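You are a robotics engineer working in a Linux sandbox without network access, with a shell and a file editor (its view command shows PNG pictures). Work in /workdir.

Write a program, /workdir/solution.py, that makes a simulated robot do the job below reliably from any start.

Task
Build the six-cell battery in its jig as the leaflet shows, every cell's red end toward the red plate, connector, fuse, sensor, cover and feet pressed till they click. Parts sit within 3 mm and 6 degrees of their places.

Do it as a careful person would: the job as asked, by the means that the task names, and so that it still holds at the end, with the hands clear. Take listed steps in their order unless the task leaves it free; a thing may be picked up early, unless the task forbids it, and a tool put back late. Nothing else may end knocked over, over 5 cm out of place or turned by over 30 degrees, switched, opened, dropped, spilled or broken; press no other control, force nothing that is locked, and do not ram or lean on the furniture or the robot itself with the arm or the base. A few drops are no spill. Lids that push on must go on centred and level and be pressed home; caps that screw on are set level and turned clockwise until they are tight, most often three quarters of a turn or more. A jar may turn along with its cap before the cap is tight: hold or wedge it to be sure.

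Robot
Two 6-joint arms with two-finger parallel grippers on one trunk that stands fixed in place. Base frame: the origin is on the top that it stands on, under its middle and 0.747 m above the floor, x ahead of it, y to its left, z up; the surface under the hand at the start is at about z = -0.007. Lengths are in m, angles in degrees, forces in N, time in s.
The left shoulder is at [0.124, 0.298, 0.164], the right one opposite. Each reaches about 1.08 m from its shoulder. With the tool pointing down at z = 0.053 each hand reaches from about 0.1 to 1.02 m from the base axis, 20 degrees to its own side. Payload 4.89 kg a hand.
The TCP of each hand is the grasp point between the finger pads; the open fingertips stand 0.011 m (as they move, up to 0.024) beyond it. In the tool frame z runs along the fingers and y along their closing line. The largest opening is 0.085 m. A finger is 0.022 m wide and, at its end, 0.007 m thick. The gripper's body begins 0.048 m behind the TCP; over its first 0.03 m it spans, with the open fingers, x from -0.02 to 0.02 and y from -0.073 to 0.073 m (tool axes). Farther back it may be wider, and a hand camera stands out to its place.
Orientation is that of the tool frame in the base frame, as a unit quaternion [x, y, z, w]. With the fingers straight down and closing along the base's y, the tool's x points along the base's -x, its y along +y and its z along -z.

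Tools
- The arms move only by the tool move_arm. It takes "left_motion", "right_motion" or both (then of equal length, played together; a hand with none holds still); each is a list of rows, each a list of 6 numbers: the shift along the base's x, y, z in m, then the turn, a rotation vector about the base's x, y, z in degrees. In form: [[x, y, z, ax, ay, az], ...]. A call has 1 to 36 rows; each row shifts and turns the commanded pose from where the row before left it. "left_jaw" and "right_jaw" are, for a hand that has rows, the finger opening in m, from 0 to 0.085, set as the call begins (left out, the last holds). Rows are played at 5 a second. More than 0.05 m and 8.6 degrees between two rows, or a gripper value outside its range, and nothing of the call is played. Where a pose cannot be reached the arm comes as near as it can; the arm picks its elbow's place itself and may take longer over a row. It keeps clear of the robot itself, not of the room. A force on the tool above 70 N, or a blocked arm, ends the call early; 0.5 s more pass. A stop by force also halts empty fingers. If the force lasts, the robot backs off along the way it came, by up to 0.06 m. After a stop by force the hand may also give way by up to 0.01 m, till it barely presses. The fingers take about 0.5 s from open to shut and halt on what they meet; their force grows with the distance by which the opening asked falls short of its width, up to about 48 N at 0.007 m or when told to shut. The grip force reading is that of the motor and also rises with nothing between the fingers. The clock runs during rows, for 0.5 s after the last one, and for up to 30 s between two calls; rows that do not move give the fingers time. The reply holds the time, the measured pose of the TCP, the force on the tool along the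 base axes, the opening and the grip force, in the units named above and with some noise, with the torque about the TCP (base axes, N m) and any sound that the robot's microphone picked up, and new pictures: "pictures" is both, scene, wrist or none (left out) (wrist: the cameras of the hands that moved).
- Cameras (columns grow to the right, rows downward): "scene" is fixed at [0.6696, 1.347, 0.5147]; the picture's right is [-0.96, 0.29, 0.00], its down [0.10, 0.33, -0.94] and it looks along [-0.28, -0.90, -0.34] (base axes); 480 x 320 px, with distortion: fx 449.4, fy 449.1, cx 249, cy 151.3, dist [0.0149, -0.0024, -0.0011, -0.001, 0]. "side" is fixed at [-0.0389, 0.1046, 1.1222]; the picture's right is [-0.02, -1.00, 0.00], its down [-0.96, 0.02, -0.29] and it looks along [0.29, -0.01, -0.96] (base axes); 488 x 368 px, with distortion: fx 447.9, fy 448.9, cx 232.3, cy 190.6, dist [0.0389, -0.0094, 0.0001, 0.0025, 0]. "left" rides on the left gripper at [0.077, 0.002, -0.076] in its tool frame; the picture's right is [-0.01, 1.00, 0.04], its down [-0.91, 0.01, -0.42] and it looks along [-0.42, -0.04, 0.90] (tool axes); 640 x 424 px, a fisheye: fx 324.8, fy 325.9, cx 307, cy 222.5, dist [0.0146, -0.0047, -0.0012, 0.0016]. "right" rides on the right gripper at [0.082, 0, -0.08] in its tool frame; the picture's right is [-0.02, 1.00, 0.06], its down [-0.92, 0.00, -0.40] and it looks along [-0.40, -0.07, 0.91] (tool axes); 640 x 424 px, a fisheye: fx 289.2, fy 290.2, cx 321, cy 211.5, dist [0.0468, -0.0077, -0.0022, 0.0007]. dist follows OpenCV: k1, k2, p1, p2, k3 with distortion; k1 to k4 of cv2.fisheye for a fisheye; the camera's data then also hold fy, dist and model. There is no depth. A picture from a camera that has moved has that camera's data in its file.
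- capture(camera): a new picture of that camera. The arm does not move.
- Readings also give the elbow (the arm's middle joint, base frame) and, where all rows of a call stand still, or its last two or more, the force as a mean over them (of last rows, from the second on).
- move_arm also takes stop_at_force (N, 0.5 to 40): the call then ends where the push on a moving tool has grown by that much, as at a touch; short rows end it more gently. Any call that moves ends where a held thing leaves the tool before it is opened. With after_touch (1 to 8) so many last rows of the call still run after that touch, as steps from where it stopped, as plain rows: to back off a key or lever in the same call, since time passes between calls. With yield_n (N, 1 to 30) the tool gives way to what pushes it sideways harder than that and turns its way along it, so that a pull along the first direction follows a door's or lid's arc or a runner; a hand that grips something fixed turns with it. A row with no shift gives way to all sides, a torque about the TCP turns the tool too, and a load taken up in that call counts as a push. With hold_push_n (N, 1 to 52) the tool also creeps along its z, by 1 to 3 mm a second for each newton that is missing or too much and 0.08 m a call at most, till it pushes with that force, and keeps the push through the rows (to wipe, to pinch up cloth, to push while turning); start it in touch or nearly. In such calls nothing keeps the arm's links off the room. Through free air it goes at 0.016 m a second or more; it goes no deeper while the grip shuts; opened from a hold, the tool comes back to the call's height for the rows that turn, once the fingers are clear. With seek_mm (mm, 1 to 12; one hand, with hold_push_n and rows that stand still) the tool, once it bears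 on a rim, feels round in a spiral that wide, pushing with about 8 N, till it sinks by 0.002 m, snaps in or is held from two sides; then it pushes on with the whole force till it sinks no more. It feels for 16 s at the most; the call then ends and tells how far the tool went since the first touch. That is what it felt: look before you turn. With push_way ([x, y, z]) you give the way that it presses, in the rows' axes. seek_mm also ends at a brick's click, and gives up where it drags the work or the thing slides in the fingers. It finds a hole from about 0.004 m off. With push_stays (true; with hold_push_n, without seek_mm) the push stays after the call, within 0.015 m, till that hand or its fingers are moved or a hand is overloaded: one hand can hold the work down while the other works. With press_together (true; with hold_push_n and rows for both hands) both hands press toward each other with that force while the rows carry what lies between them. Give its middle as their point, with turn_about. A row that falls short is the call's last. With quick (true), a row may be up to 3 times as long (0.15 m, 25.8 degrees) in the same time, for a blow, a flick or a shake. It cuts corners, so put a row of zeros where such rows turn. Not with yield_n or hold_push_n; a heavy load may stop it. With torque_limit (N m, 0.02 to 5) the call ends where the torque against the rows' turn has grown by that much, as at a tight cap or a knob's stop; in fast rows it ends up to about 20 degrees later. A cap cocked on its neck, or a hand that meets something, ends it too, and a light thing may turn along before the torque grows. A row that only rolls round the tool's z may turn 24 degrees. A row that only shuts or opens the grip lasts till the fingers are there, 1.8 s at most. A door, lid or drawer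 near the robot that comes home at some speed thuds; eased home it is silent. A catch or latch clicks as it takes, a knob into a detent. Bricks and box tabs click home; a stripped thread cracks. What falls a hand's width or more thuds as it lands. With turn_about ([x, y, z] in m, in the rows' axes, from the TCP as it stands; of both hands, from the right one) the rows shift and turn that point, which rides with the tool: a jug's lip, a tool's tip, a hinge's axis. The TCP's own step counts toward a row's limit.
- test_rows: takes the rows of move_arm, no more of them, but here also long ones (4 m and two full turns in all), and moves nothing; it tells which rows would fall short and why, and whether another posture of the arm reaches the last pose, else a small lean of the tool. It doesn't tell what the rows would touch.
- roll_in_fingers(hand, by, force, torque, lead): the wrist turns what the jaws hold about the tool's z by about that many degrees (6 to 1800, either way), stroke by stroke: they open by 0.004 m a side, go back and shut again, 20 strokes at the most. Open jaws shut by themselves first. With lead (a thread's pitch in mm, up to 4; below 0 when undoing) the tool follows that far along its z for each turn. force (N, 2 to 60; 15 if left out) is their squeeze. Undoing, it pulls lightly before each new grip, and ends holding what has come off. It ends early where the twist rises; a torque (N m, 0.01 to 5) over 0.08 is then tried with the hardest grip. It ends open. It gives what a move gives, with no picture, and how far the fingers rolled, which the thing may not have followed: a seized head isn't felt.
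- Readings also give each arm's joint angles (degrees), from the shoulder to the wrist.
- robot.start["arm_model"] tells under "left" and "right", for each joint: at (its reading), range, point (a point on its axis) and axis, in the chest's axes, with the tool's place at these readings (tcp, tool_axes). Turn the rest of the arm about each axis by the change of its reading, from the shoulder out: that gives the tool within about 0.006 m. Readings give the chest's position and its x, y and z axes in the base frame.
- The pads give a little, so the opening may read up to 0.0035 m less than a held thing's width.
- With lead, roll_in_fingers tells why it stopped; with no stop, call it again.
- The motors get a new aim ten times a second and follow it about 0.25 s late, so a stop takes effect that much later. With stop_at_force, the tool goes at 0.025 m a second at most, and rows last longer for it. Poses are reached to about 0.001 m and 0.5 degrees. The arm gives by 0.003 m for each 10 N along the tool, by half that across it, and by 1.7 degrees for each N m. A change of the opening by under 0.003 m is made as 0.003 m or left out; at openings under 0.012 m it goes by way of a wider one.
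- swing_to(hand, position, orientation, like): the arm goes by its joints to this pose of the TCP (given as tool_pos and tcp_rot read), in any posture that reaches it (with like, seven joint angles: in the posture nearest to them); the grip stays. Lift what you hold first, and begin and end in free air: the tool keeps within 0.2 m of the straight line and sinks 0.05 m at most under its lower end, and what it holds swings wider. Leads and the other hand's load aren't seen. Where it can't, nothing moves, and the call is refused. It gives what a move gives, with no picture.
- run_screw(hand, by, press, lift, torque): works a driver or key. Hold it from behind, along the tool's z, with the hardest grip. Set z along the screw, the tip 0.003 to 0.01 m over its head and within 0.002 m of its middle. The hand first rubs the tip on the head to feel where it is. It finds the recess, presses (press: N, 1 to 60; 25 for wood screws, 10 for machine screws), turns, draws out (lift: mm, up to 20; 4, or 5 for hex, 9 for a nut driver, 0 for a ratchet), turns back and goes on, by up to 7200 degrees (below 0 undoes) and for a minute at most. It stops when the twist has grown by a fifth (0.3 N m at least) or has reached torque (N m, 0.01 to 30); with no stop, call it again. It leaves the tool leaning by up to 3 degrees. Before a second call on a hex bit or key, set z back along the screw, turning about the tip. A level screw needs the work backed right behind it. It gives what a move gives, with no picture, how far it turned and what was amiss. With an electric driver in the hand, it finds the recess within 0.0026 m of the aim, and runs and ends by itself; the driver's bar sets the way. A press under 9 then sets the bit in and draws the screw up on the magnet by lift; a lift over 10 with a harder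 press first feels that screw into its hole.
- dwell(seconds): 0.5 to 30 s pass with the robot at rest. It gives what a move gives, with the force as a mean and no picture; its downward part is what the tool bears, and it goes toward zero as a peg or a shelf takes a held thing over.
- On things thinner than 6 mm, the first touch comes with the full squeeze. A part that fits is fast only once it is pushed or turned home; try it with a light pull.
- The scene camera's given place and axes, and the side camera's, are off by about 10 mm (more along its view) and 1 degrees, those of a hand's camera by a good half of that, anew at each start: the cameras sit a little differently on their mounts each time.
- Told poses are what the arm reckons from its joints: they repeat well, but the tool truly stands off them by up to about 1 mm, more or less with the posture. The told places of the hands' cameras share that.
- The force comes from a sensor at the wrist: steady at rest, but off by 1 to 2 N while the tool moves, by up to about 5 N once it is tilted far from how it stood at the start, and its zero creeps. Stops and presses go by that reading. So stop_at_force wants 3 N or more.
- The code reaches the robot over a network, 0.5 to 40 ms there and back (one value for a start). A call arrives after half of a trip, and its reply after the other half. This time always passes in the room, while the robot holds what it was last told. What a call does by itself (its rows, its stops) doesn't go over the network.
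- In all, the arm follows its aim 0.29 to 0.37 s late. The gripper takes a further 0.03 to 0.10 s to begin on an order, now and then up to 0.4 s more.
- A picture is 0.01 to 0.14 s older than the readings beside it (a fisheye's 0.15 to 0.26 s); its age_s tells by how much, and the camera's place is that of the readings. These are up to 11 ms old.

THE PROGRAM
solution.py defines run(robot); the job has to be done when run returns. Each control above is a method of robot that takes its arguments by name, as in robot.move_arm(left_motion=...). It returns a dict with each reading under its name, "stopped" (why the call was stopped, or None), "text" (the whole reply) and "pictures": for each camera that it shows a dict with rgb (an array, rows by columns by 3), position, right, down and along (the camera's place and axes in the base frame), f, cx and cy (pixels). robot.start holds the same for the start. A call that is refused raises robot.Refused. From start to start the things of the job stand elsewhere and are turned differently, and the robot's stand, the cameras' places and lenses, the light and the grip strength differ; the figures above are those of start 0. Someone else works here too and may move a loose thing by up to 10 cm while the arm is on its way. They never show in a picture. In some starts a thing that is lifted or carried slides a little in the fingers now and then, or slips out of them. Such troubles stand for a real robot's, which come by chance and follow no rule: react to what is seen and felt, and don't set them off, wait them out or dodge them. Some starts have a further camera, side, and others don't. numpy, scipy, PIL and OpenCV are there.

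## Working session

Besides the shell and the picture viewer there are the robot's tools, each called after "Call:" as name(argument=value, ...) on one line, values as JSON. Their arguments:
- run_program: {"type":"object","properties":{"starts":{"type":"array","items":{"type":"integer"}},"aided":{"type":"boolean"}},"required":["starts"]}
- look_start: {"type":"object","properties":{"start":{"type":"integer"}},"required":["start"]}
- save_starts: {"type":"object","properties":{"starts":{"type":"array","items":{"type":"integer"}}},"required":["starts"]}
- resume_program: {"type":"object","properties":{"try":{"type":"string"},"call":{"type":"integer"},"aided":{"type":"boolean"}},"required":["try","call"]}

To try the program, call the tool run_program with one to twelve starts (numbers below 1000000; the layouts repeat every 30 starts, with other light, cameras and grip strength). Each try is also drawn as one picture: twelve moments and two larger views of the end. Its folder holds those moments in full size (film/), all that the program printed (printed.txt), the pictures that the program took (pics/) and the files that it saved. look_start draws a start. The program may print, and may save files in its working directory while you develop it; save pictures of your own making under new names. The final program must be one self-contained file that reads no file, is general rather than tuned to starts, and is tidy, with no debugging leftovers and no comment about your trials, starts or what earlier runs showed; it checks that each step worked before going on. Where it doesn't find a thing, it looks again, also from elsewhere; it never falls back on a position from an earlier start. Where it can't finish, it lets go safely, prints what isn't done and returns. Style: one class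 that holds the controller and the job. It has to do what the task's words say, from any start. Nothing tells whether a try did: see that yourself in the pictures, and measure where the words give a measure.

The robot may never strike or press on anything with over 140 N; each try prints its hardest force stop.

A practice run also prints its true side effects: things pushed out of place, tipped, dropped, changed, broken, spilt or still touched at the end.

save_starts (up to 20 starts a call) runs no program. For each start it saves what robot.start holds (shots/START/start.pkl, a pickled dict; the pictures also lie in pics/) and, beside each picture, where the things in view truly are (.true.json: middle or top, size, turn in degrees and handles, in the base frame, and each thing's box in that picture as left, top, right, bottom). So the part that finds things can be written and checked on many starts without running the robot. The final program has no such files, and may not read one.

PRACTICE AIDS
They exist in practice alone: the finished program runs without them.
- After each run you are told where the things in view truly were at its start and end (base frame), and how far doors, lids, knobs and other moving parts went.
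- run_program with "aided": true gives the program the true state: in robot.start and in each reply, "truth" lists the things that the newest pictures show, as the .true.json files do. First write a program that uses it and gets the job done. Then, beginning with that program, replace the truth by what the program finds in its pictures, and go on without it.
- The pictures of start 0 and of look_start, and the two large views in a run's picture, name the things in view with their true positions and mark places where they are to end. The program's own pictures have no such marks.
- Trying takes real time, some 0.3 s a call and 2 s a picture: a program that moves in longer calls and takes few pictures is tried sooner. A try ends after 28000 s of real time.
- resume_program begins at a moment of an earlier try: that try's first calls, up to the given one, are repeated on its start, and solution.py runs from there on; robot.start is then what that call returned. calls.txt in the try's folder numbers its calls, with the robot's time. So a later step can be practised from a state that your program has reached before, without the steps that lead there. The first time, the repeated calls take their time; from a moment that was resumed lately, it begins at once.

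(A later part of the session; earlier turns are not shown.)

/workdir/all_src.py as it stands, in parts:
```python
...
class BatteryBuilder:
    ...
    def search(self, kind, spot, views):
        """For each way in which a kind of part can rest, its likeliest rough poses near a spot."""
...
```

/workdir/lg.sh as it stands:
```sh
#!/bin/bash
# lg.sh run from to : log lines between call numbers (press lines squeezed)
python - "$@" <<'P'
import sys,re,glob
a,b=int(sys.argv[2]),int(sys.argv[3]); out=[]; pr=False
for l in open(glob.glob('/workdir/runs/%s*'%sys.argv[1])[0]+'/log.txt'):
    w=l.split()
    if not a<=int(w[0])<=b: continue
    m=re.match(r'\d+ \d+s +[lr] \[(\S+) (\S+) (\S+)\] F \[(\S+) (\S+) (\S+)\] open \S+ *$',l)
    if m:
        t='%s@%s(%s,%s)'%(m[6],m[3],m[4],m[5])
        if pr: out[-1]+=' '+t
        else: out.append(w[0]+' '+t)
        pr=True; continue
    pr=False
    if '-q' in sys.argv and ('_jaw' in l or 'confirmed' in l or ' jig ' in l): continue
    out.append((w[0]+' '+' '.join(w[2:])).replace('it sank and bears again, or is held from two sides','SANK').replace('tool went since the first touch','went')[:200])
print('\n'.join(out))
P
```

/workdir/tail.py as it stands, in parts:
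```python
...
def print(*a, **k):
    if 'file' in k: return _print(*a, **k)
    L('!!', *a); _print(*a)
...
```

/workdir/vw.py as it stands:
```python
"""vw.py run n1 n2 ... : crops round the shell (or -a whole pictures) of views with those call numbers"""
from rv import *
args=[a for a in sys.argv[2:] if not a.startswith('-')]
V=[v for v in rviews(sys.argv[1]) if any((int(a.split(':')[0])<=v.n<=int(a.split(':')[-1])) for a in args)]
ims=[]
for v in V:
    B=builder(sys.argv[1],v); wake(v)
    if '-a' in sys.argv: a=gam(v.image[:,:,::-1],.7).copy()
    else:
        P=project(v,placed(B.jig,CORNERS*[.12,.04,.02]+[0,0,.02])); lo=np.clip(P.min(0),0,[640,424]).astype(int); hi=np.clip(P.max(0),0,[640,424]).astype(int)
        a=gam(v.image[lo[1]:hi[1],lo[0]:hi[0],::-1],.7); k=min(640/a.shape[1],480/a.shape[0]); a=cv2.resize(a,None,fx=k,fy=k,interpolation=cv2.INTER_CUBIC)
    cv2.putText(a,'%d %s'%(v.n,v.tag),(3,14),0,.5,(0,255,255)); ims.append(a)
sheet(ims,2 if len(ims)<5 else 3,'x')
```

```bash
cd /workdir; ./lg.sh 019_start57 125 210 | cut -c1-150; grep -h " lower " runs/01[679]*/log.txt | wc -l; python - <<'E'
import glob,re
from collections import defaultdict
S=defaultdict(list)
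for f in sorted(glob.glob('runs/01[679]*/log.txt')):
    name=None; cur=None
    for l in open(f):
        m=re.search(r'== (\w+)',l)
        if m: name=m[1]; cur=None
        if ' jig [' in l and 'scale' not in l: cur=[]; S[name].append((f[5:8]+':'+f[14:16],cur))
        elif cur is not None and ' lower ' in l: cur.append(l.split()[3])
        elif cur and '_jaw' in l: cur=None
for n,v in S.items(): print(n,len(v),[(r,' '.join(c)) for r,c in v if len(c)>1])
E
python vw.py 019_start52 110:116 311:314 -a
```

```text
130 lower 0.7 err [0.2 -0.2 0.7]
134 == minus plate [218.8 284.9 -0.2] wall 417
146 examined up [0 -0 1] est-true [0.2 0.1 -0.6] yaw 90 tilt 0
146 plan right seat 0 w 5/17 tilt 2>0 tip [0 0 1.9] [316.7 134.3 12.4]
149 confirmed [-0.2 -0.2 -0 -0 0 -0.2] est-true [-0 -0.1 -0.6] yaw 90 tilt 0
150 r ht_jaw 0.0172 [221.4 285.6 84] F [-0 -0 0] open 16.8/0
154 lower None err [0.1 -0 0.3]
155 r ht_jaw 0 [220.2 285.2 25.1] F [0 0 0] open 5.1/93
163 load [-0.7 -0 1.4 -0 0.2 0] sup None est-true [1 0.2 -2.7] yaw 90 tilt 2
163 jig [-0.3 0.2 1.1 0.1 -0 -0] shell [0.2 -0.3 0.1]
167 lower 5.3 err [0.4 0.1 5.3]
171 lower 6.1 err [-0.2 0.3 6.1]
175 lower 5.2 err [0.1 0.2 5.2]
179 lower 5.7 err [0.1 -0.3 5.7]
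183 lower 5.9 err [-0.6 0.5 5.9]
187 lower 6.1 err [-0 -0 6.1]
191 lower 4.8 err [-0.7 0.6 4.8]
195 lower 5.9 err [0.1 0.2 5.9]
199 lower None err [-0.2 0.6 -2.1]
202 r ht_jaw 0.0092 [317 133.5 39.7] F [0 0 0] open 9.9/1
208 lower -1.3 err [0.3 0.7 -1.3]
1288
shell 22 [('016:48', '11.6 11.7 11.8 11.6 11.7 12.1 11.8 11.9 11.6 11.6 11.7 11.8'), ('016:48', '11.5 12.0 11.6 11.5 11.4 11.8 11.6 11.7 11.4 11.5 11.3 11.4 6.7 5.5'), ('016:48', '11.4 11.4 11.6 11.5 11.4 11.7 11.6 11.5 10.9 10.8 11.6 10.3')]
minus 20 [('016:36', '5.4 None'), ('017:52', '11.3 11.4 11.4 11.3 17.1 11.5'), ('017:52', '15.0 15.1 15.2 11.7 14.7 13.0 15.2 9.9'), ('019:57', '5.3 6.1 5.2 5.7 5.9 6.1 4.8 5.9 None'), ('019:58', '7.9 None')]
link 35 [('016:32', '7.5 None'), ('016:34', '7.5 None'), ('017:45', '6.0 6.8 8.4 6.3 6.2 8.5 8.4 7.4 8.1 7.2 8.3 None'), ('017:45', '6.9 6.5 7.9 6.3 7.4 8.5 8.6 None'), ('017:50', '6.6 None'), ('017:53', '6.7 None'), ('019:57', '7.7 None'), ('019:58', '7.8 None')]
plus 18 [('016:51', '3.8 4.4 None')]
board 17 [('016:48', '5.8 None'), ('019:54', '7.2 7.3 9.0 None')]
connector 17 [('016:36', '7.0 9.2 9.4 7.4 7.4 9.3 10.1 7.1 9.5 8.6 9.1 7.0'), ('017:45', '6.9 8.3 6.8'), ('017:50', '6.9 6.8 6.7 7.7 6.9')]
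fuse 27 [('016:36', '7.1 7.3 8.4 7.4 7.1 8.2 8.2 8.2 7.8 7.1 8.2 7.1'), ('016:36', '7.0 7.0 8.0 7.3 7.1 7.0 7.9 7.0 8.0 7.2 8.0 7.1 None'), ('016:36', '6.9 7.1 7.1 6.9 7.8 8.0 7.7 7.8 7.7 6.9 7.7 7.0'), ('016:36', '6.5 6.7 6.6 6.8 6.5 7.4 7.3 6.5 7.6 6.7 7.5 6.6 -1.1'), ('016:36', '7.6 8.2 7.9 7.6 7.8 8.8 8.9 8.1 8.8 8.9 7.5 7.6'), ('016:36', '7.6 7.8 7.6 7.6 8.5 8.7 8.7 7.9 8.5 8.4 7.4 7.1 -1.1'), ('016:36', '6.9 7.0 7.3 7.0 6.9 8.1 8.1 6.8 7.9 6.8 6.9 6.9'), ('016:36', '7.0 7.0 7.6 6.9 7.1 7.8 8.0 7.0 7.8 6.7 7.8 6.7 -0.6'), ('016:36', '7.7 7.6 8.1 7.7 7.7 8.1 8.5 9.2 9.8 8.9 10.1 8.8'), ('016:36', '7.6 7.6 7.9 7.8 7.7 8.8 7.9 8.4 7.5 8.0 8.5 7.3 -1.3'), ('016:36', '7.9 9.0 9.6 9.5 10.4 10.3 10.5 9.2 10.3 10.4 9.3 9.3'), ('016:36', '7.2 7.2 7.1 7.0 6.7 7.9 8.0 6.5')]
sensor 16 [('016:51', '6.1 None'), ('019:52', '8.5 1.9'), ('019:57', '8.1 None')]
cell 97 []
cover 16 [('016:33', '11.5 11.6 11.4 2.4')]
foot 31 [('016:33', '5.0 5.1 5.0 None'), ('016:34', '7.0 3.1'), ('016:48', '7.0 None'), ('017:46', '6.9 None'), ('017:50', '4.8 6.6 -0.0'), ('019:56', '5.2 2.0')]
```

View /workdir/v/x.png

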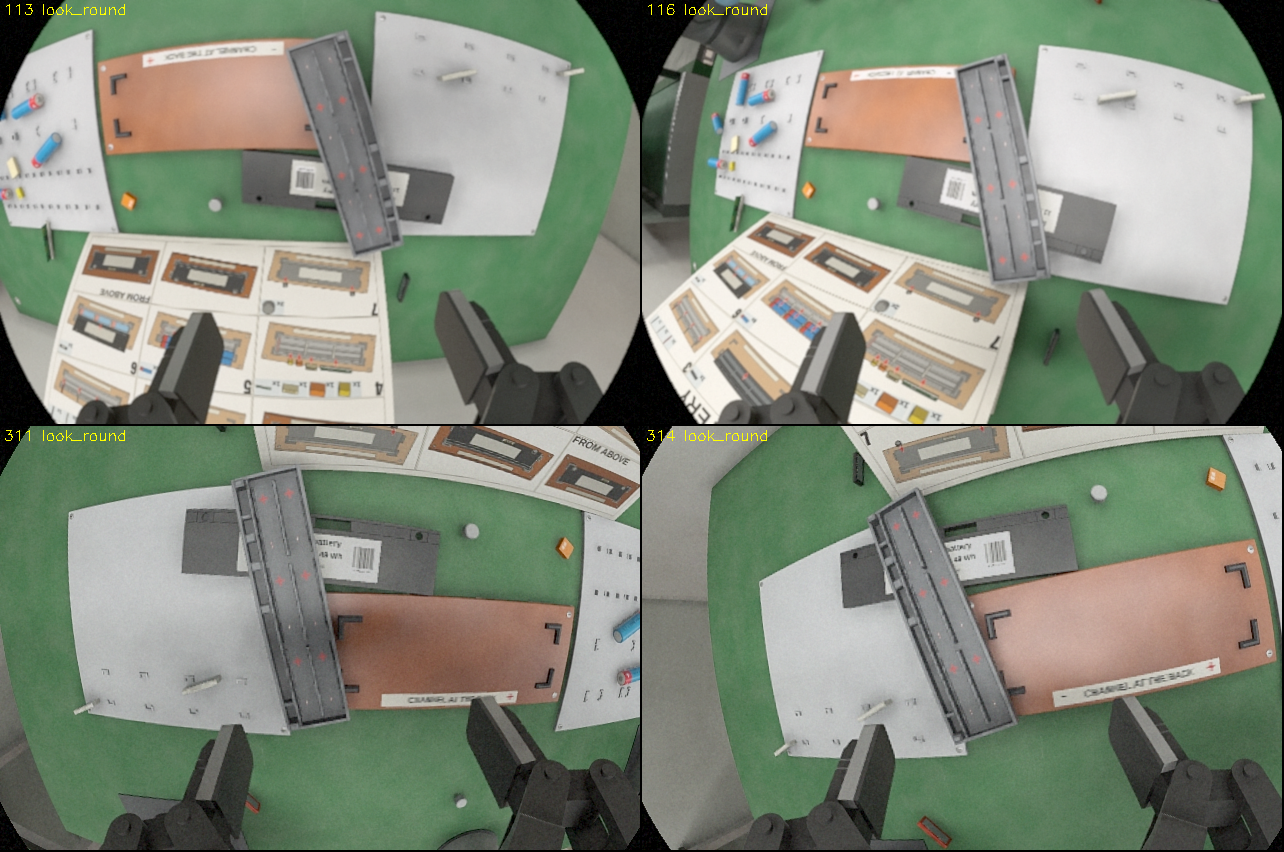

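```bash
cd /workdir && ls && wc -l src/*
```

```text
__pycache__
all_src.py
cal.pkl
cal0.npy
cal2.pkl
cal3.pkl
cases
cs.py
dev.py
ed.py
ev.py
jig0.npy
lg.sh
mk.sh
mkcases.py
mkload.py
mont.py
old
par.sh
pics
probes
rep.sh
runs
rv.py
sc.py
shell0.npy
shots
show.py
sl.py
solution.py
src
start0
sv.py
t1.py
t2.py
t3.py
t_bench.py
t_cand.py
t_dg.py
t_ex.py
t_find.py
t_kind.py
t_let.py
t_let2.py
t_let3.py
t_load.py
t_marg.py
t_mem.py
t_plan.py
t_route.py
t_stock.py
t_stress.py
t_sup.py
tail.py
truth.py
v
vw.py
   239 src/a_kin.py
   178 src/b_shape.py
   140 src/c_parts.py
   277 src/d_vis.py
   260 src/e_robot.py
   187 src/f_bench.py
   221 src/g_find.py
   142 src/h_plan.py
   350 src/i_job.py
  1994 total
```

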